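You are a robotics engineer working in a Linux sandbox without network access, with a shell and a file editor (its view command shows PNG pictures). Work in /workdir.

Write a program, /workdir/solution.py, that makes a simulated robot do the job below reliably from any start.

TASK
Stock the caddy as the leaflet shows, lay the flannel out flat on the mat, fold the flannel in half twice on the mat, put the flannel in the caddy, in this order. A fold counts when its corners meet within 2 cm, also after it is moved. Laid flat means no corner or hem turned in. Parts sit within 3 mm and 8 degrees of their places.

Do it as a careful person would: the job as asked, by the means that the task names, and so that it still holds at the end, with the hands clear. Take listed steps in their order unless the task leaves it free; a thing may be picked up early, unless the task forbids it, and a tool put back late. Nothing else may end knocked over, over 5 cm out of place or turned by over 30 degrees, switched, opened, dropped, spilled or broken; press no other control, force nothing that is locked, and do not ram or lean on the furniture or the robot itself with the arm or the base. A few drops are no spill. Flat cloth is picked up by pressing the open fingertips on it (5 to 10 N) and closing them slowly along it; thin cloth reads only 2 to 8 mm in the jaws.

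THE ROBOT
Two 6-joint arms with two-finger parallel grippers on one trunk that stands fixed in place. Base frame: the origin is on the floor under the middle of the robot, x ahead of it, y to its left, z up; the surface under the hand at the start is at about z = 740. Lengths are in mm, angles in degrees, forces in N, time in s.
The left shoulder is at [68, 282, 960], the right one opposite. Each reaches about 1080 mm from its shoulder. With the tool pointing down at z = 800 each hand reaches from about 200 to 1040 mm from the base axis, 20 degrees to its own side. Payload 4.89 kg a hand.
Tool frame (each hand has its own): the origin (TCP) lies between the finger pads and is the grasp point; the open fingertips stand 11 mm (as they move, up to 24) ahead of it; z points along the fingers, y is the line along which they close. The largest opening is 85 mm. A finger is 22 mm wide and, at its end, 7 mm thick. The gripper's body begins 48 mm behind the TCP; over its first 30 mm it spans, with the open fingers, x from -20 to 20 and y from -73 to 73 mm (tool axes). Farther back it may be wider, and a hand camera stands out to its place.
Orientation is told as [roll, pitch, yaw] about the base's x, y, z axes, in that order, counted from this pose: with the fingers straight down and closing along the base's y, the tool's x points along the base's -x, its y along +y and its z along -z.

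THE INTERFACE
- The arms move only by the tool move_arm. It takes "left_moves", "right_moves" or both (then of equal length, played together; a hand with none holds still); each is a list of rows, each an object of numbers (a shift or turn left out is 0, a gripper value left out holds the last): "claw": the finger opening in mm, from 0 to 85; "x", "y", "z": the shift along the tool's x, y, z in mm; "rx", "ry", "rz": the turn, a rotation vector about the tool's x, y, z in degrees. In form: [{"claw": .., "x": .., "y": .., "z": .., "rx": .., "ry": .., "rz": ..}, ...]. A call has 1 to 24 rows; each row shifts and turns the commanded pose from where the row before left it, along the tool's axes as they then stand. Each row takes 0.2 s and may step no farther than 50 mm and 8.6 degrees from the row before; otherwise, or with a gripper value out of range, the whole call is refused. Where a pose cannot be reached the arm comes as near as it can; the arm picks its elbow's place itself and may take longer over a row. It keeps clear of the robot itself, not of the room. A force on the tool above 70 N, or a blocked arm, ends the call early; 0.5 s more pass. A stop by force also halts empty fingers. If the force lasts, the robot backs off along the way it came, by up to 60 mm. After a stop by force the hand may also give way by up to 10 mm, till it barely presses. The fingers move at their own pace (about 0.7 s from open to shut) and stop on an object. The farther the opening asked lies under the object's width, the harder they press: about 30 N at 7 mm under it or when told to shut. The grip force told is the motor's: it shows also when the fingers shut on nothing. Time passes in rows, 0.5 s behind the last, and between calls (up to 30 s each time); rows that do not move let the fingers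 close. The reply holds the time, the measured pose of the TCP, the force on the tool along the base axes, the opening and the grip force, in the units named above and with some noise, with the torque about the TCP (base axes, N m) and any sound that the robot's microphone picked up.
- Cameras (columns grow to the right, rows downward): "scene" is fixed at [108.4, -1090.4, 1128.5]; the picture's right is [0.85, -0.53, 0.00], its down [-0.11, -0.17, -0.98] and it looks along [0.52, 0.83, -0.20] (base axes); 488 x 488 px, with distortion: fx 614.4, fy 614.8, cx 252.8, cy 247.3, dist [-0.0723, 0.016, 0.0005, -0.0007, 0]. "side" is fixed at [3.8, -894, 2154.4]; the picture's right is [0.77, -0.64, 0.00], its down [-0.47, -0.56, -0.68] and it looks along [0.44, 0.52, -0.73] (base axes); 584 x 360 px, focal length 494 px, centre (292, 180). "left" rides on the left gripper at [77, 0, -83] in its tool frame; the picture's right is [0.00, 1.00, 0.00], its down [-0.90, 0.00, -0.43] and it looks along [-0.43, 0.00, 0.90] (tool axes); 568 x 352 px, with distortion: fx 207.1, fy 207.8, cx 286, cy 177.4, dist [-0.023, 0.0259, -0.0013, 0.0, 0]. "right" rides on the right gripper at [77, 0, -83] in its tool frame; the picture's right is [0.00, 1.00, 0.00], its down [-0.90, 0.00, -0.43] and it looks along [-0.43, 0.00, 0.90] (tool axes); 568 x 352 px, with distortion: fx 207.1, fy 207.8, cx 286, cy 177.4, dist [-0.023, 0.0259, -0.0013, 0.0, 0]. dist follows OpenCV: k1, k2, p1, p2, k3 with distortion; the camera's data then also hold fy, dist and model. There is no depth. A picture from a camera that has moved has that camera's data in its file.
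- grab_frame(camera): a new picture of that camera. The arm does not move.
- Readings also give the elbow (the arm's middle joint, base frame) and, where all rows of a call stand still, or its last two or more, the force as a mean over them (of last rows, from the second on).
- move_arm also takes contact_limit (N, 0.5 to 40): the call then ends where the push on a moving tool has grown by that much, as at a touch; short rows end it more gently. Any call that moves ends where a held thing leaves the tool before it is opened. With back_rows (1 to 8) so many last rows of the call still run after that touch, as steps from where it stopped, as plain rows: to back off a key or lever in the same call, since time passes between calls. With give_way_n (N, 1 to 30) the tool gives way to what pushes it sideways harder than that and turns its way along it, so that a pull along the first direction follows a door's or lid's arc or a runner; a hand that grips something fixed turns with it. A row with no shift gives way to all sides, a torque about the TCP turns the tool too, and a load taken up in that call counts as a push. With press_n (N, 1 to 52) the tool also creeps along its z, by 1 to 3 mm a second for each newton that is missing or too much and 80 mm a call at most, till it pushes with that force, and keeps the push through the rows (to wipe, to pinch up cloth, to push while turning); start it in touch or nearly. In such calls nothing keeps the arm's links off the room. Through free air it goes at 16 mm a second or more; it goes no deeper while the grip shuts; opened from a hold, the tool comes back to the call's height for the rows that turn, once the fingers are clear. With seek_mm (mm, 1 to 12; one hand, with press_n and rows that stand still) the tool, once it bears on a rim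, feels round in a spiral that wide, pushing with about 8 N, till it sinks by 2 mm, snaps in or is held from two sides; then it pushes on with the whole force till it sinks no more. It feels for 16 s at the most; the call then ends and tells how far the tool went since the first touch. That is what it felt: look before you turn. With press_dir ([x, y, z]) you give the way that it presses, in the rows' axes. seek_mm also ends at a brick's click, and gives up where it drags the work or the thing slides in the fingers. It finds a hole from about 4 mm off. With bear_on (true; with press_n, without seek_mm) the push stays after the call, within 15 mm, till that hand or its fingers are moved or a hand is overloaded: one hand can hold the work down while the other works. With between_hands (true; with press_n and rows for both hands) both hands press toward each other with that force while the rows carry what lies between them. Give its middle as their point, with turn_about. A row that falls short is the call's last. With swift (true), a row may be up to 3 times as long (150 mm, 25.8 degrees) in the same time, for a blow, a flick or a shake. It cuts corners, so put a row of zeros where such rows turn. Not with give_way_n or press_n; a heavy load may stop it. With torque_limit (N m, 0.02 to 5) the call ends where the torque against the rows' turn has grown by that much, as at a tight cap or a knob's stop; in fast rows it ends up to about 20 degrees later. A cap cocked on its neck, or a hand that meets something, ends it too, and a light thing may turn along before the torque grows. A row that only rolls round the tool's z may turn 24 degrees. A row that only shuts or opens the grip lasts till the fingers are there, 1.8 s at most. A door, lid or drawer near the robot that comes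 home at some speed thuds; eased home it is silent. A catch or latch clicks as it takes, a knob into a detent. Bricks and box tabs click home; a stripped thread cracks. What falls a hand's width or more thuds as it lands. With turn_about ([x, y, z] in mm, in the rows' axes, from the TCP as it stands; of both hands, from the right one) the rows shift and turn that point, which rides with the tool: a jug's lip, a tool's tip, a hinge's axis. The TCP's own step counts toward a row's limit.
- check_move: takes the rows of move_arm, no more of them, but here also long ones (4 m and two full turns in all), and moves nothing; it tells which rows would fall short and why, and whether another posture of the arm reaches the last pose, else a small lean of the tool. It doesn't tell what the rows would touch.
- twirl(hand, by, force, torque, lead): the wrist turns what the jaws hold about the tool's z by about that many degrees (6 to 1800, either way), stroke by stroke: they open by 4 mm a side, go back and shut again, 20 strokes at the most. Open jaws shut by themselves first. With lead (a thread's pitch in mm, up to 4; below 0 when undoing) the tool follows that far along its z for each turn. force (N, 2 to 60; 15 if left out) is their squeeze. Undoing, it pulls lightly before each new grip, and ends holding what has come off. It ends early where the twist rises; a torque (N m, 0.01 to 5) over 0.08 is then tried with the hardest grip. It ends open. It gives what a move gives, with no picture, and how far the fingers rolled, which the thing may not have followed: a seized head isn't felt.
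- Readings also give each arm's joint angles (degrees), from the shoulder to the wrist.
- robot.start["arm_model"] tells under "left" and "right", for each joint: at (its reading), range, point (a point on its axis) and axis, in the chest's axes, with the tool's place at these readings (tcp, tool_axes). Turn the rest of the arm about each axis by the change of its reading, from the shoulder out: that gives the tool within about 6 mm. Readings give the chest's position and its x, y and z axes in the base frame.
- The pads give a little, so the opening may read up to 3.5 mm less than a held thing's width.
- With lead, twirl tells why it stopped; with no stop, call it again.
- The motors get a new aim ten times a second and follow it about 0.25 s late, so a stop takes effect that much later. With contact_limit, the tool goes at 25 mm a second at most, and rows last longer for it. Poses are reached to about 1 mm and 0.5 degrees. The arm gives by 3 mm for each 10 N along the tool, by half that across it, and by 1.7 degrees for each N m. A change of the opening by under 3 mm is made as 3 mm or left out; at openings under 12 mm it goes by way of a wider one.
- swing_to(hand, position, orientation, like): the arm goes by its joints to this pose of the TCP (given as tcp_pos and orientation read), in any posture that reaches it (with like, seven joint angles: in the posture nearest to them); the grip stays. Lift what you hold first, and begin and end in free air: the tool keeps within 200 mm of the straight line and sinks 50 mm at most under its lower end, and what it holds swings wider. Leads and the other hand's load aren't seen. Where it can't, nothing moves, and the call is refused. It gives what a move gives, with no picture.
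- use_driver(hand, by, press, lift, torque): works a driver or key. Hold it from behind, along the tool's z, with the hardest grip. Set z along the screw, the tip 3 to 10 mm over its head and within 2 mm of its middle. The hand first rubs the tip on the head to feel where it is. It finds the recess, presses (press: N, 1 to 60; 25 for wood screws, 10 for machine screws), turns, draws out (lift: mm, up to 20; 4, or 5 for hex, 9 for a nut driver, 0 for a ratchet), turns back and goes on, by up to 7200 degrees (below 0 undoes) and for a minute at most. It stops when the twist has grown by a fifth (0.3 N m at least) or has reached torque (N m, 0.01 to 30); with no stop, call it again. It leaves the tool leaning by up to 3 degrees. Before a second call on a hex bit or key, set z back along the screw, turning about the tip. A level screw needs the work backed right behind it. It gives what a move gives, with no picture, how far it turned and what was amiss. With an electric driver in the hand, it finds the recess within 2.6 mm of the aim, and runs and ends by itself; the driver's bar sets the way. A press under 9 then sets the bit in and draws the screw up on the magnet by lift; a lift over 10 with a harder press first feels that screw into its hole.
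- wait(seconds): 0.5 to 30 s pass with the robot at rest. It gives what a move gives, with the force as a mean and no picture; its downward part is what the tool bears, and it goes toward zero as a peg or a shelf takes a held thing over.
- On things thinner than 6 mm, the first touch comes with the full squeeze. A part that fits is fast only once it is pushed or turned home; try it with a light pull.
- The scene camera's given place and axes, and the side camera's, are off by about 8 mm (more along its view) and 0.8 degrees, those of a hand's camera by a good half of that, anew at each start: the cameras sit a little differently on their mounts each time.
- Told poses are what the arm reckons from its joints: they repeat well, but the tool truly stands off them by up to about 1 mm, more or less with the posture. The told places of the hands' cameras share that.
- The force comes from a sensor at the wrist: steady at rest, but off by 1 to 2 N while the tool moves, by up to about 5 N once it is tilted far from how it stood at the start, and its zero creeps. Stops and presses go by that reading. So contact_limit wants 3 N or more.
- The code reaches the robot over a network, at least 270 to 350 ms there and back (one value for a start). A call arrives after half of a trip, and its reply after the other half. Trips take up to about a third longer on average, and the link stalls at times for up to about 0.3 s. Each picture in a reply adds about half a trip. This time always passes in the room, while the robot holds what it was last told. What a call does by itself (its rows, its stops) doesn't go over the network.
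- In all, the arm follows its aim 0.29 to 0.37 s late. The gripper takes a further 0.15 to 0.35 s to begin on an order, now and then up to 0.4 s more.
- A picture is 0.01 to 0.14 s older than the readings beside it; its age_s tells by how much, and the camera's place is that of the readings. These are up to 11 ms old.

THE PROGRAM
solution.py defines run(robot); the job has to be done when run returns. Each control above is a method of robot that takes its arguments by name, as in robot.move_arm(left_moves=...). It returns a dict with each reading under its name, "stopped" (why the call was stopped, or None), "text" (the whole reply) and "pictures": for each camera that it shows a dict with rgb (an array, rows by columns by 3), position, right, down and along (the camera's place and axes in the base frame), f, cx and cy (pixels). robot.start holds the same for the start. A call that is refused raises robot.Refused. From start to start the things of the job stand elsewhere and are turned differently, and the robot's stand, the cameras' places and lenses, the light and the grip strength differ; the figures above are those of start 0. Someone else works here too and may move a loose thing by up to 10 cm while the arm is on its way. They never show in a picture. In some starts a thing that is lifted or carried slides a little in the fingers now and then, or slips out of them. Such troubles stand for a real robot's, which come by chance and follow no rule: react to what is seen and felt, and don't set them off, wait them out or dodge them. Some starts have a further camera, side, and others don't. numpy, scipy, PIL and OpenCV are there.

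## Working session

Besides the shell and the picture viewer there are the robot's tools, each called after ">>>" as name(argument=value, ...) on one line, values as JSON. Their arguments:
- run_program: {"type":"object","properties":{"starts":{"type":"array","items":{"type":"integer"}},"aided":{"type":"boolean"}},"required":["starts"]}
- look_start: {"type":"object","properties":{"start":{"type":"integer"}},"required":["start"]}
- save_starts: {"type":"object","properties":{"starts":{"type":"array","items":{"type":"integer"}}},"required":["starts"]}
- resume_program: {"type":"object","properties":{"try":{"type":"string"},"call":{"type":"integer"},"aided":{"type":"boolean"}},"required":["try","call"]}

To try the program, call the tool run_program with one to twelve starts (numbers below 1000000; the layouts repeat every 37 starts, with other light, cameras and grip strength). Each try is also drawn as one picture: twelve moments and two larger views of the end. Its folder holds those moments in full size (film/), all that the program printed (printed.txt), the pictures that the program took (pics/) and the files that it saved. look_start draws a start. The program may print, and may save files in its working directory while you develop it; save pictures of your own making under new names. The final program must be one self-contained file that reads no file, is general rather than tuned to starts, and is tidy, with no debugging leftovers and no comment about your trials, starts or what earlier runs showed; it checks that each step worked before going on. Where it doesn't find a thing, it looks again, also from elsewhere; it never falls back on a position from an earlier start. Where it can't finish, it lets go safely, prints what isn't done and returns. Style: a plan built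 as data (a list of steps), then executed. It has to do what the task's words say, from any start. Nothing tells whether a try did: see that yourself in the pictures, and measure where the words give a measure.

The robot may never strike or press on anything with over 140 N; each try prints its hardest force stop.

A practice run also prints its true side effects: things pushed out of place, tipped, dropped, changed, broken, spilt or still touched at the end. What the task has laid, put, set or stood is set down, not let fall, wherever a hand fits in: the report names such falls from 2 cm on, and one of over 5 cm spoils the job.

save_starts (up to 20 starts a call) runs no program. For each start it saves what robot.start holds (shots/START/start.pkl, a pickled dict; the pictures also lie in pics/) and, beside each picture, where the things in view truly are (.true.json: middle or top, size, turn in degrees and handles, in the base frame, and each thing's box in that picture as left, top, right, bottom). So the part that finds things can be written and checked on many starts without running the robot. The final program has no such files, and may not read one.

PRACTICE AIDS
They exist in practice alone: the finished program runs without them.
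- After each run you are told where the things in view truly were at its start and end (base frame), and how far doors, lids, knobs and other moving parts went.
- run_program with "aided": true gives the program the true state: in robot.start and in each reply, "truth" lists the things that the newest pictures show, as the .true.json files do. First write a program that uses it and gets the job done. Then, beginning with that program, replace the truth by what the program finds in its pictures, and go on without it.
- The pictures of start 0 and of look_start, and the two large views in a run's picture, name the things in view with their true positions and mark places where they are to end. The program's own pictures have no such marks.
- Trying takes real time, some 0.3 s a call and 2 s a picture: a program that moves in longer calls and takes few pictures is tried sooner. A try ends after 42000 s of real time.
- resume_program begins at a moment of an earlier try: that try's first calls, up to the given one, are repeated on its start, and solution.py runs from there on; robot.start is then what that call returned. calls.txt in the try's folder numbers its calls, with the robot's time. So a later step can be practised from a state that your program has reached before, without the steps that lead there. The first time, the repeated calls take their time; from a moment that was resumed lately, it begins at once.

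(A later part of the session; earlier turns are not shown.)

```bash
cd /workdir; cp solution.py dev/sol_055.txt; cp src/f_fold.py dev/f_fold_v16.txt; python dev/ls.py $(ls runs | grep -E '^055_start[0-9]+$') | cut -c1-175
```

```text
== 055_start12
         [lay ]
 314 p68   265, 245, 15|  190, 193,  1|  130,  86,  1|  233, 136,  1| 0.17 HEM 166.88 0.18 12.08
         hL4.7 T343 hL3.2 T431 hR2.9 triangle hL2.2 edge
 468 p77    52,  30,  4|  234,  26, 11|  245, 318,  1|   32, 336, 10| 0.61 HEM 299.3 0.64 16.66
         hR2.2 hL3.2 edge
 514 p80    97,   7,  7|  247,  50, 21|  226, 335,  5|   42, 312, 11| 0.65 HEM 308.95 0.7 9.01
         hF1.4,2.2 fling
 608 p89    14,  30,  6|  318,  37, 16|  264, 327,  6|   23, 342,  8| 0.92 FLAT? 0.95 [309.4 312.4 274.7 314. ] 2.36 [0.6 5.6 0.7 1.4]
         hR2.5 hL2.2 edge
 653 p92    77,  24,  1|  235,  27, 10|  233, 332,  2|   49, 331,  9| 0.71 HEM 304.94 0.75 8.23
         hF1.4,1.4 fling
 745 p101   14,  45,  1|  321,  13,  1|  279, 310,  2|   29, 349,  9| 0.96 FLAT? 1.0 [333.2 314.5 288.3 315.2] 8.86 [10.4 16.2 7.4 0.5]
         hR1.1 hR2.5 hL1.4 edge
 801 p105   37,  38,  8|  225,  38,  3|  237, 333,  3|   59, 342, 15| 0.74 HEM 308.36 0.77 4.77
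         hF1.4,2.2 fling
 870 p112   10,  33,  5|  320,  38, 14|  332, 340,  1|   17, 347,  9| 0.99 FLAT? 1.04 [316.7 316.1 316.6 315.2] 2.12 [0.7 8.9 6.5 0.8]
 893 p113   10,  33,  5|  321,  38, 14|  332, 340,  1|   17, 347,  9| 0.99 FLAT? 1.04 [317.2 315.7 313.7 315.3] 1.93 [0.6 7.9 5.8 0.4]
         IRON IRON IRON
 927 p114   10,  33,  4|  321,  38, 14|  332, 340,  1|   17, 347,  9| 0.99 FLAT? 1.04 [320.2 316. 313.2 315.4] 3.01 [ 0.5 10.8 4.9 0.8]
         [fold] hF1.4,1.4
1035 p127  266,  38,  1|  -33,  50,  9|  -43,  47, 11|  269,  39,  2| 0.5 FOLDED [317.9 156.7 317.2 157.9] [5.6 5.6 4.1 4.8] 
         [fold] hF2.5,2.5
1086 p137  158,  40,  1|  163,  39,  5|  172,  40,  4|  157,  39,  2| 0.25 FOLDED [163.8 161.3 156. 159.4] [5. 5. 3.1 1.8] 
         [see ] [put ]
1114 p141  158,  40,  1|  164,  39,  5|  172,  40,  4|  157,  39,  2| 0.25 FOLDED [164.1 160.6 157.5 160.5] [6. 6. 2.9 2. ] 
         hstack,5.8
1155 p144  200,-216,  5|  206,-220, 13|  212,-220, 13|  200,-217,  6| 0.25 FOLDED [149.5 153.4 163.6 167.2] [3.3 6.4 5.2 5.2] 
1168 p145  201,-217,  5|  207,-223,  7|  213,-222,  6|  201,-218,  6| 0.25 FOLDED [158.4 157.1 161. 165.4] [3.4 3.5 4.5 4.5] 
         [take]
== 055_start15
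         [lay ]
 356 p76   195, 315, 13|  162, 220,  1|  168, 107,  1|  246, 214,  4| 0.17 HEM 183.54 0.19 22.49
         hL2.8 T307 hL2.8 T412 hR2.0 triangle hL2.4 edge
 523 p85    49,  22,  1|  281,  38,  6|  251, 333, 11|   24, 331,  1| 0.71 HEM 305.64 0.74 4.98
         hF1.6,1.6 fling
 596 p92    12,  32,  1|  325,  34,  9|  323, 347,  1|   10, 348,  1| 1.0 FLAT? 1.04 [315. 312.8 318.6 316.3] 2.4 [0.8 3. 6.2 2.4]
 613 p93    12,  32,  1|  325,  34,  9|  323, 347,  1|   10, 348,  1| 1.0 FLAT? 1.04 [315.1 313. 317.3 316.4] 2.48 [0.7 4.1 5.3 2.8]
         IRON IRON IRON IRON
 655 p94    12,  32,  1|  326,  34,  9|  325, 347,  1|   10, 348,  1| 1.0 FLAT? 1.04 [315.1 313.2 317.9 316.3] 3.34 [0.5 4.4 5.2 3.1]
         [fold] hF1.6,1.6
 734 p103  270,  58,  9|  269,  56,  1|  -42,  60, -3|  -43,  57, -2| 0.51 FOLDED [317.5 160.5 319.7 157.9] [3.8 4.5 3.9 3.5] 
         [fold] hF2.4,2.4
 779 p111  136,  48,  4|  139,  48,  1|  144,  47,  6|  149,  45,  3| 0.26 FOLDED [162.3 161.8 159.2 161.6] [4.5 4.8 4.8 2.3] 
         [see ] [put ]
 804 p115  136,  47,  3|  139,  48,  1|  144,  47,  5|  149,  45,  2| 0.26 FOLDED [162.2 161.2 159.9 162. ] [4.6 4.8 4.8 1.9] 
         hstack,4.4
 844 p118  207,-201,  8|  142, -34, 34|  208,-217, 13|  214,-210,  7| 0.23 FOLDED [125.9 121.2 281.6 293.4] [ 4.8 12.6 139.6 139.6] 
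         !stow<check_tray<check_folds [lay ]
 856 p120  207,-201,  8|  142, -34, 34|  208,-217, 13|  214,-210,  7| 0.23 HEM 161.78 0.31 28.33
         FETCH hL2.4
 892 p121  166, 160,  5|   78, 137,  1|  103,  97,  1|  198, 136,  2| 0.27 HEM 133.5 0.28 26.74
         hL3.2 T241 hL2.4 T411 hR0.4 hR0.0 hR2.0 triangle hL4.0 edge
1094 p132   36,  50,  4|  244,  37,  8|  239, 327,  5|   52, 360,  3| 0.66 HEM 307.12 0.69 4.92
         hF2.0,1.6 fling
1167 p139   13,  32,  4|  327,  32,  4|  328, 342,  3|   14, 349,  3| 1.0 FLAT? 1.03 [316. 311.8 316.1 316.8] 3.04 [0.8 5.4 4.4 2.6]
         IRON IRON IRON IRON
1210 p140   13,  32,  3|  327,  31,  3|  328, 343,  2|   14, 349,  2| 1.0 FLAT? 1.03 [316. 311.7 316.1 316.9] 3.01 [0.8 5.6 3.7 2.9]
         [fold] hF2.0,1.6
1285 p149  -46,  59,  1|  -41,  60,-11|  267,  56,  3|  266,  52,  8| 0.48 FOLDED [316.2 154.6 321.3 142.2] [ 2.9 3.7 12. 5. ] 
         !fold_once<check_folds [lay ]
1305 p151  -46,  59,  1|  -41,  60,-11|  267,  56,  3|  266,  52,  8| 0.48 HEM 150.92 0.5 3.88
== 055_start16
         [lay ]
 315 p69   198, 323, 12|  153, 241,  1|  134, 116,  1|  221, 225,  7| 0.17 HEM 170.55 0.19 12.32
         hL4.0 T317 hL3.1 T410 hR3.6 triangle hL0.0 hL4.4 edge
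 492 p79    69,  56,  1|  240,  32, 24|  228, 331, 18|   54, 346,  7| 0.64 HEM 296.75 0.67 9.67
         hF2.1,8.0 fling
 564 p86    19,  48,  1|  321,  26,  6|  314, 331,  1|   13, 352,  5| 0.99 FLAT? 1.04 [316.4 313.9 317.2 316.9] 1.38 [10. 1.5 11.1 1.4]
 586 p87    40,  64,  1|  351,  57,  7|  330, 360,  4|   45, 379,  5| 0.98 FLAT? 1.02 [317.4 314.9 307. 315.9] 2.87 [4.1 4.1 8.4 4.1]
         IRON IRON IRON
 619 p88    39,  64,  1|  351,  56,  5|  330, 360,  4|   45, 379,  4| 0.98 FLAT? 1.02 [316.1 314.6 305.4 316.1] 2.77 [4.7 2.4 7.6 2.3]
         [fold] hF1.7,2.1
 691 p97   269,  54, 11|  255,  64,  1|  -47,  64,  3|  -35,  71, 13| 0.5 FOLDED [317.9 164.1 316.6 150.5] [2.8 5.4 6.9 6.3] 
         [fold] hF2.3,2.7
 734 p105  159,  53,  6|  161,  56,  1|  167,  57, 17|  163,  64,  5| 0.26 FOLDED [164.7 158.2 156.8 161. ] [3.8 3.8 1.6 1.6] 
         [see ] [put ]
 762 p109  159,  53,  3|  161,  53,  1|  168,  56, 10|  163,  63,  2| 0.26 FOLDED [164.6 158.6 157.6 161.2] [5. 5. 2.2 2.2] 
         hstack,6.3
 802 p112  197,-214,  6|  198,-205,  5|  201,-220, 14|  197,-214,  8| 0.25 FOLDED [152.4 151.7 161.8 162.1] [2.7 3.9 3.9 2.7] 
 813 p113  198,-222,  5|  188,-207,  5|  207,-222,  9|  204,-220,  5| 0.25 FOLDED [157.5 153.7 159.8 161.5] [3.2 3.2 3. 1.9] 
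         [take]
== 055_start17
         [lay ]
 291 p65   228, 251,  8|  175, 168,  1|  170,  58,  1|  240, 139,  1| 0.17 HEM 167.55 0.17 8.52
         hL0.0 hL2.8 T328 hL2.8 T383 hL3.6 T368 hL2.5 T373 hR2.8 triangle hL2.0 edge
 547 p79    31, 280,  8|  194,  77, 12|  225,  62,  1|  247, 344, 15| 0.42 HEM 166.48 0.44 10.04
         hL2.8 T319 hL2.8 T384 hL2.5 T414 hR2.5 triangle hL2.8 edge
 749 p90    29,  45, 16|  240,  43, 13|  255, 321, 25|   42, 347,  1| 0.67 HEM 303.01 0.7 12.74
         hF2.5,1.7 fling
 820 p97    16,  37, 10|  325,  39,  1|  327, 352, 10|   15, 349,  1| 0.99 FLAT? 1.02 [318. 309.4 311.7 312.8] 2.72 [ 1.4 10.6 1.6 0.6]
 836 p98    16,  37, 10|  325,  38,  1|  327, 352, 10|   15, 349,  1| 0.99 FLAT? 1.02 [317.6 309.5 312.9 312.3] 2.26 [2.4 9.6 1.7 1. ]
         IRON IRON IRON
 870 p99    16,  37, 10|  325,  38,  1|  328, 355,  5|   14, 350,  1| 0.99 FLAT? 1.02 [319.4 310.3 312.3 312.4] 4.04 [ 1.4 11.3 1.4 0.4]
         hR3.1 hL1.1 hL2.5 edge
 937 p103   68,  20, 11|  205,  52, 18|  186, 324,  7|   31, 333,  1| 0.7 HEM 310.99 0.72 10.5
         hF2.0,2.0 fling
1008 p110   10,  34, 10|  321,  25,  1|  312, 335, 14|   13, 350,  1| 0.98 FLAT? 1.03 [319.8 310.8 312.2 315.8] 3.02 [2.3 8. 8.1 2.2]
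1030 p111   10,  34, 10|  321,  25,  1|  315, 336, 14|   13, 350,  1| 0.98 FLAT? 1.03 [318.5 311. 313.5 315.8] 2.09 [2.5 6.4 7.1 2.2]
         IRON IRON IRON
1064 p112   10,  34, 10|  322,  23,  1|  315, 336, 14|   12, 351,  1| 0.98 FLAT? 1.03 [320.6 311. 312.2 315.8] 1.8 [2.1 7.3 7.7 0.9]
         [fold] hF1.7,1.7
1137 p121  263,  52, 20|  264,  65, 13|  -38,  63,-13|  -46,  63, -4| 0.5 FOLDED [313.9 153.5 314.5 157.4] [3.7 7.5 4.5 4.5] 
         [fold] hF2.5,2.5
1180 p129  149,  41,  9|  151,  49,  5|  147,  47, 22|  164,  46, 13| 0.26 FOLDED [163.1 158.3 160.2 161.2] [4.9 4.9 4.8 4.8] 
         [see ] [put ]
1207 p133  149,  41,  7|  151,  48,  4|  153,  43, 20|  164,  45, 11| 0.26 FOLDED [165.7 160.1 157.1 159.3] [7.2 7.2 2.9 2.9] 
         hstack,3.9
1250 p136  197,-213, 10|   93,  10, 14|  196,-207, 34|  200,-208,  9| 0.23 FOLDED [233.9 45.7 293.9 187.4] [34.3 34.3 40.7 40.7] 
         !stow<check_tray<check_folds [lay ]
1265 p138  197,-213, 10|   93,  10, 14|  196,-207, 34|  200,-208,  9| 0.23 HEM 108.23 0.31 8.83
== 055_start18
         [lay ]
 250 p59   288, 324,  9|  207, 270,  1|  130, 174,  1|  257, 219,  1| 0.18 HEM 166.02 0.2 24.29
         hL3.2 T351 hL2.4 T423 hR3.2 triangle hL2.0 edge
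 404 p68    39,  31,  1|  244,  38,  1|  240, 298,  5|   20, 338,  7| 0.7 HEM 305.27 0.74 10.39
         hF2.4,2.0 fling
 475 p75    19,  48,  1|  323,  31,  1|  322, 333,  1|   10, 346,  4| 0.98 FLAT? 1.03 [319.9 310.4 313.3 316.7] 4.66 [12.7 6.7 5.2 0.7]
 498 p76    -1,  20,  7|  277,  -8, -1|  282, 300,  1|  -31, 301,  2| 0.95 FLAT? 1.0 [304.5 316.5 320. 303.1] 5.12 [18.5 8.2 8.8 3.5]
         hL1.5 SHORT !open_up<take_diagonal<draw_out<carry<go
 532 p78    -6,  -1, -1|  237, -25, -1|  255, 273,  1|  -50, 232, -2| 0.81 HEM 241.36 0.87 18.31
         hL2.4 T408 hR2.0 triangle hL2.4 edge
 649 p85    22,  41,  3|  227,  32,  6|  248, 308,  1|   43, 353,  1| 0.71 HEM 311.02 0.74 8.63
         hF2.0,2.0 fling
 715 p92    19,  33,  2|  333,  39,  1|  327, 350,  1|   13, 349,  1| 1.0 FLAT? 1.04 [317. 312.7 320.8 317.5] 3.0 [3.1 2.8 6.6 2.4]
 730 p93    19,  33,  2|  333,  39,  1|  327, 350,  1|   13, 349,  1| 1.0 FLAT? 1.04 [318.6 311.4 316.8 317.2] 1.64 [2.6 6.1 3.7 2.3]
         IRON IRON IRON IRON
 771 p94    19,  33,  2|  334,  39,  1|  327, 354,  1|   12, 350,  1| 1.0 FLAT? 1.04 [318.9 312. 317.1 317.2] 2.32 [3.1 3. 1.8 2.4]
         [fold] hF2.0,2.0
 853 p105  -45,  52,  4|  -40,  51, -9|  268,  52,  1|  266,  51, 18| 0.51 FOLDED [318.1 160.3 318. 157.3] [4.4 4.1 4.1 3.4] 
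         [fold] hF2.4,2.4
 894 p113  172,  53, 10|  163,  55, 23|  164,  53,  1|  161,  51,  7| 0.26 FOLDED [165. 164.5 160.6 161. ] [7.4 7.4 4.7 3. ] 
         [see ] [put ]
 922 p117  173,  53,  9|  164,  54, 21|  164,  53,  1|  161,  51,  6| 0.26 FOLDED [164.7 163.9 159.4 161.4] [6.3 6.3 5.6 1.6] 
         hstack,4.3
 961 p120  203,-218, 19|  194,-213, 34|  197,-210,  5|  194,-211, 16| 0.25 FOLDED [156.8 153.2 162. 160.6] [6.7 9.3 9.3 4.9] 
 972 p121  205,-220, 10|  199,-219, 19|  198,-210,  5|  198,-213, 10| 0.26 FOLDED [161.6 159.3 160.7 159.4] [4.2 7.3 7.3 4.2] 
         [take]
== 055_start21
         [lay ]
 261 p59   213, 375,  8|  191, 282,  1|  188, 138,  1|  267, 279,  1| 0.18 HEM 221.14 0.19 22.18
         hL2.3 T340 hL2.3 T366 hL2.9 T366 hL2.0 T404 hR4.0 triangle hL2.3 edge
 494 p72    67,  13,  1|  242,  41,  5|  238, 329, 11|   31, 323,  9| 0.64 HEM 308.41 0.67 11.16
         hF2.0,6.4 fling
 568 p79    19,  38,  1|  324,  28,  7|  322, 343,  4|   12, 351,  4| 0.99 FLAT? 1.04 [316.9 314.2 316.9 316.7] 1.89 [8.3 1.1 7.6 0.7]
 591 p80    19,  38,  1|  324,  28,  7|  322, 343,  4|   12, 351,  4| 0.99 FLAT? 1.04 [316.6 313.8 316.3 317. ] 2.08 [8.3 1.4 7.4 0.5]
         IRON IRON
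 617 p81    19,  38,  1|  324,  28,  4|  322, 343,  4|   12, 351,  3| 0.99 FLAT? 1.04 [316.9 313.7 317. 316.7] 3.24 [9. 1.5 9.6 0.6]
         [fold] hF2.0,6.4
 721 p94   276,  56, 14|  -28,  72, 10|  -39,  56, -7|  274,  59,  3| 0.52 FOLDED [317.7 160. 318.6 160.6] [5.8 5. 3.5 5.8] 
         [fold] hF2.9,2.9
 774 p104  159,  52,  6|  168,  59,  5|  162,  52, 19|  160,  58,  1| 0.27 FOLDED [165.1 161.7 161.3 164. ] [4.7 5.1 5.1 3.2] 
         [see ] [put ]
 801 p108  158,  51,  4|  168,  57,  1|  163,  51, 13|  161,  56,  1| 0.27 FOLDED [162. 160.5 162.1 164.7] [4.8 4.8 4.4 4.4] 
         hstack,53.2 LOST !stow<carry [lay ]
 830 p111  158,  51,  4|  168,  57,  1|  163,  51, 13|  161,  56,  1| 0.27 HEM 161.4 0.27 4.37
         hL1.6 T327 hL3.2 T416 hR3.2 triangle hL1.6 edge
 991 p120   65,  39,  9|  209,  29,  8|  255, 329, 12|   35, 341,  7| 0.62 HEM 305.9 0.65 10.18
         hF2.0,1.6 fling
1064 p127   11,  36,  8|  326,  28,  3|  325, 337, 12|   11, 349,  2| 0.98 FLAT? 1.03 [312.1 310.1 319.2 318. ] 2.93 [1.9 0.9 1.9 3.2]
         IRON IRON IRON IRON
1107 p128   11,  36,  8|  326,  28,  2|  325, 339, 11|   10, 349,  2| 0.98 FLAT? 1.03 [316. 310.3 316.1 317.8] 2.15 [3.5 0.1 1. 2.2]
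         [fold] hF2.0,1.6
1182 p137  272,  58, 12|  267,  63,  9|  -43,  55, -2|  -38,  54,  2| 0.51 FOLDED [319.4 161.7 316.8 155.3] [3.2 4.9 4.9 4. ] 
         [fold] hF2.3,2.3
1235 p147  159,  52, 12|  154,  58,  9|  163,  51, 21|  164,  52, 19| 0.26 FOLDED [165.2 161.1 161.2 160.5] [3.4 3.4 2.9 2.9] 
         [see ] [put ]
1261 p151  160,  51,  6|  158,  55,  4|  164,  50, 14|  165,  51, 12| 0.26 FOLDED [163.8 162.1 162.9 160.2] [2.7 3.8 3.8 2.9] 
         hstack,2.9
1297 p154  213,-197,  7|   95,  -6, 37|  210,-212, 15|  215,-205,  9| 0.24 FOLDED [162.8 150.3 164.4 188. ] [17.3 22.9 20.3 20.3] 
         !stow<check_tray<check_folds [lay ]
1311 p156  213,-197,  7|   95,  -6, 37|  210,-212, 15|  215,-205,  9| 0.24 HEM 148.54 0.31 28.57
== 055_start22
         [lay ]
 264 p59   222, 286, 11|  147, 229,  1|   91, 121,  1|  188, 160,  1| 0.18 HEM 173.37 0.18 9.41
         hL3.2 T333 hL3.2 T397 hR6.0 triangle hL2.0 edge
 435 p68   114,   0,  0|  195,  41, 15|  244, 335,  9|   16, 294,  7| 0.65 HEM 304.93 0.68 10.96
         hF2.8,7.2 fling
 508 p75    14,  43,  1|  324,  34,  3|  327, 347,  1|   12, 353,  4| 0.99 FLAT? 1.03 [311.9 311.9 317.1 314.2] 2.44 [4.1 4.1 3.9 2. ]
         IRON IRON IRON IRON
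 552 p76    10,  40,  1|  324,  34,  2|  327, 347,  1|   12, 353,  4| 0.99 FLAT? 1.03 [314.1 312. 315. 314.4] 2.76 [1.9 4.1 2.7 1.9]
         [fold] hF2.0,6.8
 642 p87   271,  55,  5|  -30,  85,  9|  -41,  65, -4|  272,  55,  1| 0.51 FOLDED [319.4 160.4 318.1 157.9] [5.9 5.9 2.8 3.2] 
         [fold] hF2.4,2.8
 694 p97   159,  60,  3|  153,  74,  6|  161,  59, 13|  160,  60,  1| 0.26 FOLDED [163.3 158.8 157.6 163.1] [4. 4. 2. 2.2] 
         [see ] [put ]
 722 p101  159,  60,  3|  153,  74,  6|  161,  59, 12|  160,  60,  1| 0.26 FOLDED [164.5 159.2 157.5 162.6] [5.4 5.4 2.7 2.7] 
         hstack,4.8
 765 p104  210,-204,  7|  195,-207, 12|  206,-225, 27|  115,  -1, -1| 0.23 FOLDED [227.5 292.9 55.6 134.6] [22.2 22.2 8.6 8.6] 
         !stow<check_tray<check_folds [lay ]
 780 p106  210,-204,  7|  195,-207, 12|  206,-225, 27|  115,  -1, -1| 0.23 HEM 153.47 0.31 12.9
         FETCH hL5.2
 811 p107   97,  16, 21|  124, 184,  7|  114,  40, 14|  140,  83,  1| 0.2 HEM 183.94 0.21 44.92
         hL6.8 T238 hL2.4 T379 hL1.6 T385 hR2.4 triangle hL3.2 edge
1010 p118   38,  75,  1|  237,  48, 11|  252, 319, 11|   34, 322,  6| 0.62 HEM 274.26 0.64 8.19
         hR3.6 hL1.6 edge
1059 p121   72, 296, 11|  120,   4,  1|  230,  62,  8|  247, 308,  3| 0.59 HEM 292.27 0.62 10.98
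         hF2.0,1.6 fling
1134 p128   18,  41,  1|  320,  29, 10|  328, 340,  2|   11, 347,  5| 0.99 FLAT? 1.04 [316.1 312.6 317.3 316.9] 2.95 [7.9 4. 2.6 0.9]
1150 p129   18,  41,  1|  320,  29, 10|  328, 340,  2|   11, 347,  5| 0.99 FLAT? 1.04 [318.2 312.5 317.8 317. ] 3.04 [7.4 5.8 3.3 2.5]
         IRON IRON IRON
1187 p130   18,  41,  1|  321,  28,  7|  328, 340,  1|   11, 347,  4| 0.99 FLAT? 1.03 [316.8 312.4 316. 316.7] 2.71 [7.6 5.7 2.3 2.7]
         [fold] hF1.6,2.0
1325 p147  276,  49,  7|  -24,  68, 12|  -42,  69,  0|  268,  53,  1| 0.51 FOLDED [320.5 159.9 319.1 158.1] [10.1 6.1 5.4 10.1] 
         [fold] hF2.4,2.8
1379 p157  165,  58,  2|  170,  59,  1|  175,  64,  7|  161,  58,  1| 0.26 FOLDED [160.3 161.1 158.8 160.1] [7.2 7.2 2.6 2.6] 
         [see ] [put ]
1407 p161  165,  58,  2|  170,  59,  1|  175,  64,  7|  161,  58,  1| 0.26 FOLDED [160.7 162. 158.7 160.4] [6.1 6.1 3.4 2.4] 
         hstack,4.0
1448 p164  198,-212,  5|  196,-217,  5|  207,-220, 21|  120,  -1, 39| 0.25 FOLDED [180.3 287.2 70.3 210.2] [51.1 33.4 27.2 51.1] 
         !stow<check_tray<check_folds [lay ]
1464 p166  198,-212,  5|  196,-217,  5|  207,-220, 21|  120,  -1, 39| 0.25 HEM 167.63 0.34 20.13
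== 055_start23
         [lay ]
 264 p59   228, 305, 12|  162, 232,  1|  111, 111,  1|  225, 194,  8| 0.18 HEM 174.77 0.18 22.8
         hL2.8 T327 hL2.8 T424 hR2.8 triangle hL2.0 edge
 423 p68    45,  23,  1|  232,  32, 14|  238, 314,  5|   10, 333,  8| 0.72 HEM 306.76 0.75 5.45
         hF1.5,1.5 fling
 504 p76    21,  37,  1|  303,  57,  2|  337, 344,  1|   21, 351,  7| 0.98 FLAT? 1.01 [315.5 306.9 313.7 314.9] 3.45 [ 4.7 18.9 5.9 0.6]
 522 p77    26,  35,  1|  307,  52,  6|  337, 344,  1|   22, 348,  6| 0.98 FLAT? 1.01 [309.3 310.2 312.7 313.7] 2.67 [ 2.8 12.6 3.9 0.8]
         hR2.4 hL2.0 edge
 569 p80    49,  36, 14|  224,  40,  4|  220, 342,  3|   46, 342, 12| 0.76 HEM 308.01 0.8 5.42
         hF2.0,2.0 fling
 637 p87    11,  34, 10|  321,  32, 12|  327, 346,  4|   12, 348,  9| 0.99 FLAT? 1.03 [317.6 313. 312.1 316.2] 2.19 [3.2 1.6 3.3 1.2]
         IRON IRON IRON IRON
 679 p88    11,  33,  8|  324,  32,  9|  327, 346,  4|   12, 348,  8| 0.99 FLAT? 1.03 [317.7 313.5 310.1 315.7] 1.32 [2.8 2.4 1.5 1.2]
         [fold] hF1.5,3.2
 792 p102  271,  57,  4|  -42,  62,  2|  -38,  58,  3|  272,  59,  5| 0.5 FOLDED [311.3 158.3 316.7 157.1] [4.5 4.5 4.2 3.2] 
         [fold] hF2.4,2.4
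 841 p112  162,  60,  1|  167,  58,  9|  168,  56,  7|  163,  60,  3| 0.26 FOLDED [158. 161.3 158. 160.4] [2.1 4.6 4.6 1.8] 
         [see ] [put ]
 869 p116  162,  60,  1|  166,  57,  8|  168,  56,  7|  163,  60,  3| 0.26 FOLDED [160.2 159.3 156.3 162.7] [3.3 3.4 2.9 2.9] 
         hstack,4.8
 909 p119  207,-216, 10|  199,-209, 26|  194,-216, 31|  204,-217,  9| 0.24 FOLDED [146.3 150.2 160. 167.4] [4.1 6.3 6.2 6.2] 
 921 p120  209,-218,  5|  195,-209, 13|  208,-221, 19|  205,-220,  6| 0.25 FOLDED [153.9 157.6 159.6 165.1] [9. 9. 4.9 4.9] 
         [take]
== 055_start25
         [lay ]
 267 p64   243, 311, 12|  177, 240,  1|  128, 134,  3|  233, 201,  1| 0.17 HEM 168.69 0.17 23.09
         hL3.2 T315 hL2.7 T403 hR3.2 triangle hL2.7 edge
 431 p73    44, 287,  7|  251, 343, 19|  253,  54,  1|  163, 167, 11| 0.48 HEM 192.15 0.5 2.56
         hL2.0 T307 hL2.4 T398 hR2.7 triangle hL2.7 edge
 595 p82    28,  37,  1|  240,  39, 14|  238, 325, 41|   34, 348,  1| 0.7 HEM 308.42 0.74 8.28
         hF8.3,2.4 fling
 660 p89    13,  30,  1|  323,  28,  1|  325, 344, 10|   11, 344,  3| 0.99 FLAT? 1.03 [312.3 314.9 317.2 314.2] 2.24 [1.5 4. 0.5 2.3]
         IRON IRON IRON IRON
 702 p90    10,  30,  1|  324,  28,  1|  326, 346,  5|   10, 344,  3| 1.0 FLAT? 1.03 [312.1 314.7 317.7 314.2] 2.25 [0.9 3.9 2.8 2.9]
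         [fold] hF2.0,2.0
 784 p101  -37,  59, 11|  272,  55, 16|  275,  53,  4|  -37,  61, -7| 0.51 FOLDED [317.3 159.4 316.9 158.4] [3.8 5. 3. 3.1] 
         [fold] hF2.4,2.7
 832 p111  162,  51,  7|  160,  55,  5|  162,  54,  3|  160,  55, 20| 0.26 FOLDED [161.6 160.9 154.8 162.3] [4. 2.8 2.8 4. ] 
         [see ] [put ]
 859 p115  162,  51,  6|  160,  55,  4|  162,  54,  2|  160,  54, 17| 0.26 FOLDED [160.2 159.8 156.4 162.8] [3.8 2.4 2.6 3.8] 
         hstack,4.4
 898 p118  206,-214,  7|  208,-208,  9|  209,-211,  5|  206,-213, 28| 0.22 FOLDED [158.1 127.8 151.9 179.2] [ 4.7 7.6 15.5 15.5] 
         !stow<check_tray<check_folds [lay ]
 911 p120  206,-214,  7|  208,-208,  9|  209,-211,  5|  206,-213, 28| 0.22 HEM 185.01 0.31 14.08
         FETCH hL6.0
 947 p121   99,  52,  5|  104,  45,  4|  116,  48,  5|   87,  12,  1| 0.14 HEM 131.34 0.14 28.57
         hL4.4 T156 hL3.6 T299 hL2.0 T329 hL3.2 T318 hL2.0 T358 hR3.2 triangle hL6.0 edge
1216 p136   90,   4,  4|  246,  39,  1|  207, 337, 22|    9, 308,  5| 0.66 HEM 307.41 0.69 11.87
== 055_start26
         [lay ]
 321 p69   217, 340, 22|  202, 248,  1|  203, 105,  1|  266, 260,  5| 0.18 HEM 212.18 0.19 21.57
         hL4.0 T279 hL1.9 T384 hL3.7 T379 hR4.0 triangle hL5.9 edge
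 521 p80   243,  59, 12|  133,  42, 12|   39, 307, 13|  234, 339, 23| 0.53 HEM 282.67 0.56 24.77
         hR2.8 hL3.1 edge
 574 p83    66,  31,  2|  225,  25, 23|  216, 308,  2|   77, 342,  6| 0.65 HEM 306.16 0.69 5.77
         hF1.9,3.1 fling
 646 p90     9,  38,  3|  320,  38,  1|  324, 346,  1|   10, 348,  2| 0.97 FLAT? 1.02 [309.2 311. 315.1 315.5] 3.46 [3.8 3.9 2.6 3.2]
         IRON IRON IRON IRON
 689 p91    10,  36,  1|  320,  34,  1|  324, 346,  1|   10, 348,  1| 0.97 FLAT? 1.02 [308.4 311.5 316.3 315.1] 3.3 [2.5 4.1 4.1 3.2]
         [fold] hF1.9,2.5
 786 p104  -43,  62,  4|  -30,  65,-12|  268,  58,  1|  270,  59,  7| 0.51 FOLDED [316.2 157.7 313.7 155.5] [5.7 3.2 3.2 7.3] 
         [fold] hF2.5,3.7
 837 p114  172,  63,  4|  154,  67, 18|  161,  62,  1|  162,  62,  5| 0.26 FOLDED [163.5 159.4 157.2 162.3] [7.8 7.8 4.2 1.9] 
         [see ] [put ]
 865 p118  172,  63,  1|  161,  61, 15|  161,  62,  1|  162,  62,  3| 0.26 FOLDED [163.4 158.6 158.4 163.2] [10.5 10.5 3.8 3.2] 
         hstack,53.6 LOST !stow<carry [lay ]
 893 p121  172,  63,  1|  161,  61, 15|  161,  62,  1|  162,  62,  3| 0.26 HEM 160.81 0.27 2.92
         hL4.7 T187 hL4.7 T186 hL4.3 T191 hL4.0 T195 hL4.7 T193 !open_up<take_diagonal
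1085 p132  241, 283, 11|  242, 319,  5|  256, 288,  3|  262, 262,  2| 0.23 HEM 165.92 0.24 30.26
         hL7.1 T306 hL3.7 T418 hR2.8 triangle hL1.9 edge
1254 p141   60,  41,  8|  242,  45,  1|  222, 341, 10|   31, 350,  7| 0.63 HEM 307.59 0.66 7.45
== 055_start8
         [lay ]
 269 p59   239, 288, 12|  219, 191,  1|  236,  54,  1|  291, 204,  1| 0.18 HEM 212.54 0.2 28.2
         hL2.8 T419 !open_up<take_diagonal<draw_out<take<pinch_up
 328 p63    94, -15, -1|  175, 134,  1|  341, 348, 10|  158, 168,  1| 0.41 HEM 298.33 0.42 43.22
         hL0.0 hL2.1 T304 hL2.8 T425 hR3.2 triangle hL2.3 edge
 493 p73    44,  24,  1|  223,  59, 20|  252, 308,  8|    9, 334,  5| 0.68 HEM 309.63 0.72 11.31
         hF2.1,2.1 fling
 567 p80    20,  33,  1|  335,  40,  1|  315, 329,  9|    8, 348,  4| 0.97 FLAT? 1.03 [316. 309.5 317.6 318.8] 2.64 [1.5 2.5 8.6 1.8]
 583 p81    20,  33,  1|  335,  40,  1|  321, 333, 17|    8, 348,  4| 0.97 FLAT? 1.03 [315.2 307.7 318.2 320.2] 2.39 [1.5 2.3 4.1 3.6]
         IRON IRON IRON IRON
 626 p82    20,  33,  1|  335,  40,  1|  325, 343, 13|   11, 350,  3| 0.99 FLAT? 1.04 [316.6 308.3 317.2 322.3] 2.8 [1.5 2.3 0.8 4.8]
         [fold] hF1.6,1.6
 703 p91   269,  52, 19|  -43,  57,  1|  -39,  50,-12|  256,  51, 15| 0.51 FOLDED [320.3 161.5 314.6 159.2] [7.6 4.4 2.1 7.6] 
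         [fold] hF2.8,2.3
 753 p101  126,  50, 16|  134,  51, 19|  127,  44, 28|  116,  49, 13| 0.26 FOLDED [163.3 167. 159.2 161.6] [4.4 9. 9. 2.2] 
         [see ] [put ]
 779 p105  129,  49,  5|  137,  50,  6|  132,  41, 16|  128,  46,  5| 0.26 FOLDED [163.6 169.4 158.2 161.7] [5.8 8. 8. 2.3] 
         hstack,3.9
 820 p108  201,-208,  7|  200,-212,  9|  193,-207, 27|  191,-217,  8| 0.25 FOLDED [154.3 153.2 160.7 159.9] [3.5 3.5 3.3 3.1] 
 832 p109  201,-208,  7|  200,-212,  8|  197,-217, 21|  191,-217,  8| 0.25 FOLDED [156. 154.8 160.4 160.4] [4.6 3. 3. 1.9] 
         [take]
== 055_start9
         [lay ]
 402 p85   244, 356, 16|  205, 276,  1|  214, 159,  1|  276, 267,  8| 0.16 HEM 176.82 0.18 9.24
         hL2.4 T331 hL3.6 T411 hR3.1 triangle hL2.9 edge
 572 p94   128,  17,  1|  228,  55, 20|  265, 337, 10|   27, 304,  1| 0.62 HEM 298.1 0.64 18.74
         hR2.4 hL1.9 edge
 620 p97    69,  22, 16|  250,  40,  3|  218, 326,  3|   57, 330, 13| 0.72 HEM 311.13 0.75 5.88
         hF1.9,1.9 fling
 701 p105   12,  34,  8|  322,  46, 22|  326, 349,  6|   15, 351,  9| 1.0 FLAT? 1.03 [316.3 315.7 312.2 316. ] 1.29 [1.7 3.7 1.4 0.8]
         IRON IRON IRON IRON
 742 p106   12,  34,  7|  327,  38, 14|  326, 349,  5|   15, 351,  9| 1.0 FLAT? 1.04 [318.6 316.1 311.7 315.4] 1.92 [2. 0.2 2.3 1.8]
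         [fold] hF1.9,1.9
 849 p120  272,  57,  5|  -40,  62,  1|  -39,  59,  2|  275,  55,  6| 0.51 FOLDED [319.9 158.3 316.3 157.3] [4.9 3.4 2.3 2.5] 
         [fold] hF2.4,2.4
 899 p130  158,  55,  4|  165,  52, 10|  170,  51,  9|  160,  53,  6| 0.26 FOLDED [162.4 160.7 155.7 160.7] [2.6 3.8 3.8 1.6] 
         [see ] [put ]
 927 p134  158,  55,  2|  165,  52,  8|  170,  50,  7|  160,  52,  4| 0.26 FOLDED [161.8 159.6 154.8 162.3] [1.6 3.6 2.9 2.2] 
         hstack,4.3
 965 p137  197,-211,  7|  202,-217, 14|  207,-219, 12|  196,-214,  7| 0.25 FOLDED [146.7 153.5 161.5 163.7] [2.2 9.1 9.1 4.3] 
 978 p138  198,-212,  7|  204,-223,  8|  208,-222,  7|  197,-218,  6| 0.25 FOLDED [152.5 158.4 159.5 161.3] [2.9 8. 8. 4.4] 
         [take]
```

```bash
cd /workdir; grep -n -B3 -A42 "^STOCK polish" runs/055_start18/log.txt | grep -v candidate | cut -c1-230; grep -h "label" runs/055_start18/log.txt
```

```text
218-   pic 51 right [[884, 381, 751], [803, 327, 743], [726, 231, 743], [853, 276, 743]] 809.0 0.18
219-   match polish pot 0 0.87 0.91 [971.9, -188.5, 0.0]
220-   label -175.93
221:STOCK polish pot [ 971.9 -188.5 -175.9] 0 Goal(spot=(118.0, -90.0), level=748.0, stance=0, rim=767.7) right [ 967.3 -188.8  791.    16.     1.1    4.1] [ 880.2 -183.8  799.    -2.8   15.8  100. ]
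222-   t 212.9 w 9 n 9   R [ 968.  -188.5  885.9   15.9    0.7    3.9] F[ 0.3  1.1 -0.3] o85.3 g0.1
223-   pic 52 right [[884, 381, 751], [803, 327, 743], [726, 231, 743], [853, 276, 743]] 809.0 0.18
224-   match polish pot 0 0.85 0.81 [972.1, -188.5, -175.9]
225-   t 214.7 w 4 n 2   R [ 966.8 -189.   838.4   15.8    1.2    4. ] F[ 0.   0.7 -0.1] o85.3 g0.1
226-   pic 53 right [[884, 381, 751], [803, 327, 743], [726, 231, 743], [853, 276, 743]] 809.0 0.18
227-   match polish pot 0 0.79 0.84 [972.0, -188.4, -175.9]
228-   t 216.7 w 5 n 1   R [ 966.8 -189.1  838.1   15.8    1.2    4. ] F[-0.2  0.6  0. ] o48.4 g0.1
229-   t 217.8 w 3 n 1   R [ 967.5 -188.8  817.9   16.     0.7    4. ] F[0.1 0.4 0.4] o48.4 g0.1
230-   t 219.8 w 6 n 1 {'contact_limit': 5.0}  R [ 967.6 -188.7  791.4   15.9    0.7    4. ] F[-0.1  0.8 -0.1] o48.4 g0.0
231-   t 222.0 w 7 n 1   R [ 967.7 -188.7  791.6   16.     0.7    4. ] F[0.6 0.6 0.1] o35.6 g27.8
232-   pic 54 right [[884, 381, 751], [803, 327, 743], [726, 231, 743], [853, 276, 743]] 809.0 0.18
233-   miss [-0.52, 0.05, -0.49] -0.0
234-   t 226.3 w 15 n 15   R [ 880.4 -183.2  858.2   -2.8   16.1  100.1] F[ 0.9 -0.6 -0.3] o35.6 g28.1
235-   pic 55 right [[884, 381, 751], [803, 327, 743], [726, 231, 743], [853, 276, 743]] 809.0 0.18
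236-caddy 0.62 0.97 [761.4, -89.37, 0.14] [1.2 0.7] [-1.3 -0.9]
237-   t 228.4 w 7 n 3   R [ 881.  -183.4  828.3   -2.7   15.6  100.5] F[ 0.3  0.2 -0.2] o35.6 g28.1
238-   pic 56 right [[884, 381, 751], [803, 327, 743], [726, 231, 743], [853, 276, 743]] 809.0 0.18
239-caddy 0.87 0.92 [761.72, -89.34, 0.03] [1.1 0.8] [-0.7 -0.8]
240-   t 231.5 w 12 n 2 {'contact_limit': 4.0} stopped in row 2 (right hand): the force on the tool changed by as much as was asked; the commanded pose now lies on the row's line, as far along as t R [ 881.5 -183.1  799.8   -3.2  
241-SHORT 0.2 (0, 0) [ 0.3 -0.3  1. ] [0.05, 0.01, 0.02]
242-   pic 57 right [[884, 381, 751], [803, 327, 743], [726, 231, 743], [853, 276, 743]] 809.0 0.18
243-   t 233.9 w 8 n 1   R [ 881.5 -183.1  799.8   -3.2   15.8  100. ] F[ 0.3 -0.7  0.2] o39.6 g0.0
244-   t 235.4 w 4 n 3   R [ 881.5 -183.3  869.5   -3.1   15.8   99.9] F[ 0.4  0.  -0.5] o39.6 g0.0
245-   t 237.4 w 5 n 1   R [ 881.6 -183.2  869.6   -3.2   15.8  100. ] F[ 0.6  0.2 -0.2] o84.8 g0.1
246-   pic 58 right [[884, 381, 751], [803, 327, 743], [726, 231, 743], [853, 276, 743]] 809.0 0.18
247-caddy 0.68 0.95 [761.72, -89.38, 0.13] [0.4 0.8] [-0.4 -0.8]
248-   match polish pot 0 0.74 0.92 [879.9, -178.9, 0.1]
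249-check 0.74 [-0.   0.2]
250-STEP seat the parts that had to wait 237.4
251-STEP lay the flannel out flat 237.4
252-   t 239.9 w 5 n 1   R [ 881.6 -183.2  869.6   -3.2   15.8  100. ] F[ 0.5 -0.1 -0.5] o50.0 g0.2
253-   t 244.0 w 16 n 15   R [ 640.1 -418.9 1000.8    0.    -0.2    0. ] F[ 0.3  0.2 -0.5] o50.0 g0.1
254-   t 245.7 w 6 n 1   L [ 640.3  480.  1000.2   -0.1    0.1   -0.3] F[ 0.1 -0.8 -0.5] o50.4 g0.1
255-   t 247.0 w 3 n 2   L [ 640.3  480.  1000.2   -0.1    0.1   -0.3] F[ 0.2 -0.6 -0.3] o50.4 g0.0
256-   t 250.3 w 8 n 8   L [ 734.7  235.  1101.4   -0.1    0.2   -0.3] F[-0.1 -0.4  1.2] o85.3 g0.1 R [ 601.1 -118.7  950.     0.    -0.4   19.6] F[ 0.6  0.2 -0.1] o50.0 g0.0
257-OVERVIEW
258-   pic 59 left [[884, 381, 751], [803, 327, 743], [726, 231, 743], [853, 276, 743]] 809.0 0.18
259-HEM 166.02 0.2 24.29
260-   t 254.3 w 9 n 8   L [744.2 233.5 843.8  -0.1  -0.   25.8] F[-0.6 -0.6  0.9] o40.0 g0.1
261-   pic 60 left [[884, 381, 751], [803, 327, 743], [726, 231, 743], [853, 276, 743]] 809.0 0.18
262-PINCH left [133.  172.9] 25.94 0.0
263-   t 256.4 w 6 n 3   L [741.6 235.8 768.4  -0.2  -0.1  26.2] F[ 0.  -0.5  0.7] o40.0 g0.0
   label -175.93
```

```bash
cd /workdir; for r in 21 26 12 15; do echo == $r; grep -m1 -B5 -A7 "^HOLDS stack" runs/055_start$r/log.txt | cut -c1-250; done
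```

```text
== 21
   t 808.0 w 6 n 8   R [ 638.8 -421.9  997.6   -0.1    0.4   -0.2] F[0.6 0.4 0.7] o49.7 g0.1
   t 812.3 w 8 n 10   L [750.1 271.9 839.1  10.7 -10.8 -45.7] F[-1.9  0.2  0.8] o70.5 g0.1
   pic 109 left [[753, 257, 746], [763, 263, 743], [758, 257, 755], [756, 262, 743]] 761.0 0.27
   t 814.5 w 4 n 3   L [752.4 268.7 762.2  10.4 -10.5 -45. ] F[-2.2  0.2  0.8] o70.5 g0.1
   t 817.0 w 12 n 10 {'press_n': 5.0, 'press_dir': [0.25881900078056436, 0.000151468580594274, 0.9659258262890682]} stopped in row 4 (left hand): the held thing left the tool; the commanded pose is now the measured one L [752.6 269.2 764.3  10.4 -10.
HOLDS stack 53.2
   t 820.2 w 11 n 11   L [696.3 323.4 993.3  18.  -17.5 -44.9] F[-2.7  0.1  0.2] o56.4 g0.1
LOST
MISHAP run:1925 < stow:1862 < carry:1358
   pic 110 scene [[753, 257, 746], [763, 263, 743], [758, 257, 755], [756, 262, 743]] 761.0 0.27
STEP lay the flannel out flat 820.2
   t 822.0 w 3 n 1   R [ 638.7 -421.7  997.7   -0.2    0.2   -0.2] F[0.8 0.2 0.8] o49.7 g0.0
   t 823.4 w 3 n 2   R [ 638.7 -421.7  997.7   -0.2    0.2   -0.2] F[0.6 0.2 0.9] o49.7 g0.0
== 26
   t 870.9 w 5 n 8   R [ 640.9 -420.  1000.4    0.    -0.2    0.2] F[-0.1  0.7 -0.4] o49.9 g0.0
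   t 874.1 w 5 n 10   L [755.1  77.3 839.5  10.6 -10.2 -44.2] F[-0.3  0.4  0.2] o70.1 g0.0
   pic 119 left [[768, 70, 743], [757, 68, 757], [757, 69, 743], [758, 69, 745]] 761.0 0.26
   t 876.4 w 3 n 3   L [756.3  77.5 762.   10.7 -10.7 -44.6] F[0.3 0.9 0.6] o70.1 g0.1
   t 879.1 w 11 n 10 {'press_n': 5.0, 'press_dir': [0.2588190433254689, 3.0329354028694968e-05, 0.9659258262890681]} stopped in row 4 (left hand): the held thing left the tool; the commanded pose is now the measured one L [756.   78.  764.3  10.8 -10
HOLDS stack 53.6
   t 882.3 w 13 n 11   L [700.1 131.7 993.6  17.7 -17.8 -45.1] F[ 1.1 -0.1 -1.3] o56.4 g0.0
LOST
MISHAP run:1925 < stow:1862 < carry:1358
   pic 120 scene [[768, 70, 743], [757, 68, 757], [757, 69, 743], [758, 69, 745]] 761.0 0.26
STEP lay the flannel out flat 882.3
   t 884.0 w 4 n 1   R [ 641.1 -419.5 1000.5    0.    -0.1    0.2] F[-0.1  0.2 -0.2] o49.9 g0.0
   t 885.5 w 3 n 2   R [ 641.  -419.5 1000.5    0.    -0.1    0.2] F[ 0.1  0.4 -0.3] o49.9 g0.0
== 12
   t 1120.4 w 6 n 8   R [ 638.9 -418.1  998.9    0.1   -0.2   -0.2] F[ 0.2  0.1 -0.6] o50.4 g0.1
   t 1123.8 w 6 n 10   L [755.1  59.2 838.8  10.4 -10.7 -45.6] F[-0.7 -1.1  2.2] o70.6 g0.1
   pic 142 left [[754, 48, 743], [760, 47, 747], [768, 48, 746], [753, 47, 744]] 764.0 0.25
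   t 1125.9 w 3 n 3   L [752.1  59.3 762.5  10.4 -10.7 -45.6] F[-0.6 -1.   1.8] o70.6 g0.1
   t 1135.3 w 58 n 10 {'press_n': 5.0, 'press_dir': [0.2588188517624654, 0.00031635445260706866, 0.9659258262890682]}  L [751.4  59.1 767.7  10.6 -10.8 -45.6] F[-1.  -1.1  4.7] o5.8 g7.0
HOLDS stack 5.8
   t 1138.3 w 19 n 10   L [696.5 114.3 992.6  17.9 -17.6 -45. ] F[-0.6 -1.1  1.6] o5.8 g7.2
   pic 143 scene [[704, 106, 970], [706, 103, 982], [710, 103, 983], [699, 110, 969]] 993.0 0.12
   t 1142.8 w 28 n 15   L [667.9 -74.3 934.2  10.8 -10.7 -45. ] F[-1.3 -1.2  2. ] o5.8 g7.3
   t 1146.7 w 29 n 14   L [ 793.5 -200.2  776.1   10.7  -10.5  -45. ] F[-1.4 -0.8  1.6] o5.8 g7.7
   t 1148.7 w 14 n 1   L [ 793.7 -200.1  776.1   10.6  -10.6  -45. ] F[-1.4 -0.9  1.6] o54.7 g0.1
   t 1150.5 w 3 n 4   L [ 794.1 -200.2  856.    10.6  -10.6  -45. ] F[-0.1 -1.8  1.6] o54.7 g0.1
   t 1155.8 w 10 n 17   L [640.4 480.1 999.7   0.1  -0.1  -0.4] F[-1.8 -1.   0.8] o54.7 g0.0 R [ 773.7 -139.4  940.7    0.1   -0.1   -0.2] F[ 0.4 -0.2 -0.1] o85.3 g0.1
== 15
   t 809.9 w 7 n 8   R [ 637.3 -420.1  998.2   -0.2    0.    -0.3] F[-1.   1.4  0.4] o50.4 g0.1
   t 813.3 w 11 n 10   L [779.9 264.3 838.9   9.9 -10.9 -47.8] F[-0.2  0.3 -0.7] o70.4 g0.0
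   pic 116 left [[781, 253, 745], [784, 254, 743], [789, 253, 747], [794, 251, 744]] 760.0 0.26
   t 815.5 w 4 n 3   L [780.  263.5 762.2  10.2 -11.1 -47.8] F[ 0.1  0.2 -0.6] o70.4 g0.0
   t 825.1 w 102 n 10 {'press_n': 5.0, 'press_dir': [0.2588187582202373, -0.0003853584240578043, 0.9659258262890682]}  L [779.3 263.6 768.2  10.2 -11.1 -47.9] F[-1.9 -0.1  5.8] o4.4 g7.4
HOLDS stack 4.4
   t 828.2 w 33 n 10   L [727.3 321.4 991.2  17.6 -17.8 -45. ] F[-0.1  0.6 -2. ] o4.4 g7.4
   pic 117 scene [[733, 316, 976], [783, 258, 743], [737, 310, 988], [740, 310, 979]] 990.0 0.13
   t 832.8 w 35 n 15   L [717.4 125.8 932.4  10.7 -10.6 -44.8] F[-0.4  0.9 -0.9] o4.4 g7.4
   t 836.7 w 34 n 14   L [843.7   0.4 775.1  10.7 -10.6 -44.8] F[ 0.   0.7 -0.7] o4.4 g7.4
   t 838.5 w 12 n 1   L [843.6   0.5 775.3  10.7 -10.6 -44.8] F[-0.2  0.6 -0.6] o55.6 g0.1
   t 840.3 w 4 n 4   L [843.8   0.5 855.   10.7 -10.6 -44.8] F[ 0.1  0.1 -1.1] o55.6 g0.0
   t 844.0 w 8 n 13   L [638.8 480.  997.2   0.1  -0.2   0.1] F[ 0.1 -0.1 -0.3] o55.6 g0.1 R [821.8  59.8 940.1   3.2   2.3  -0.3] F[-0.4  1.7  1.4] o85.2 g0.1
```

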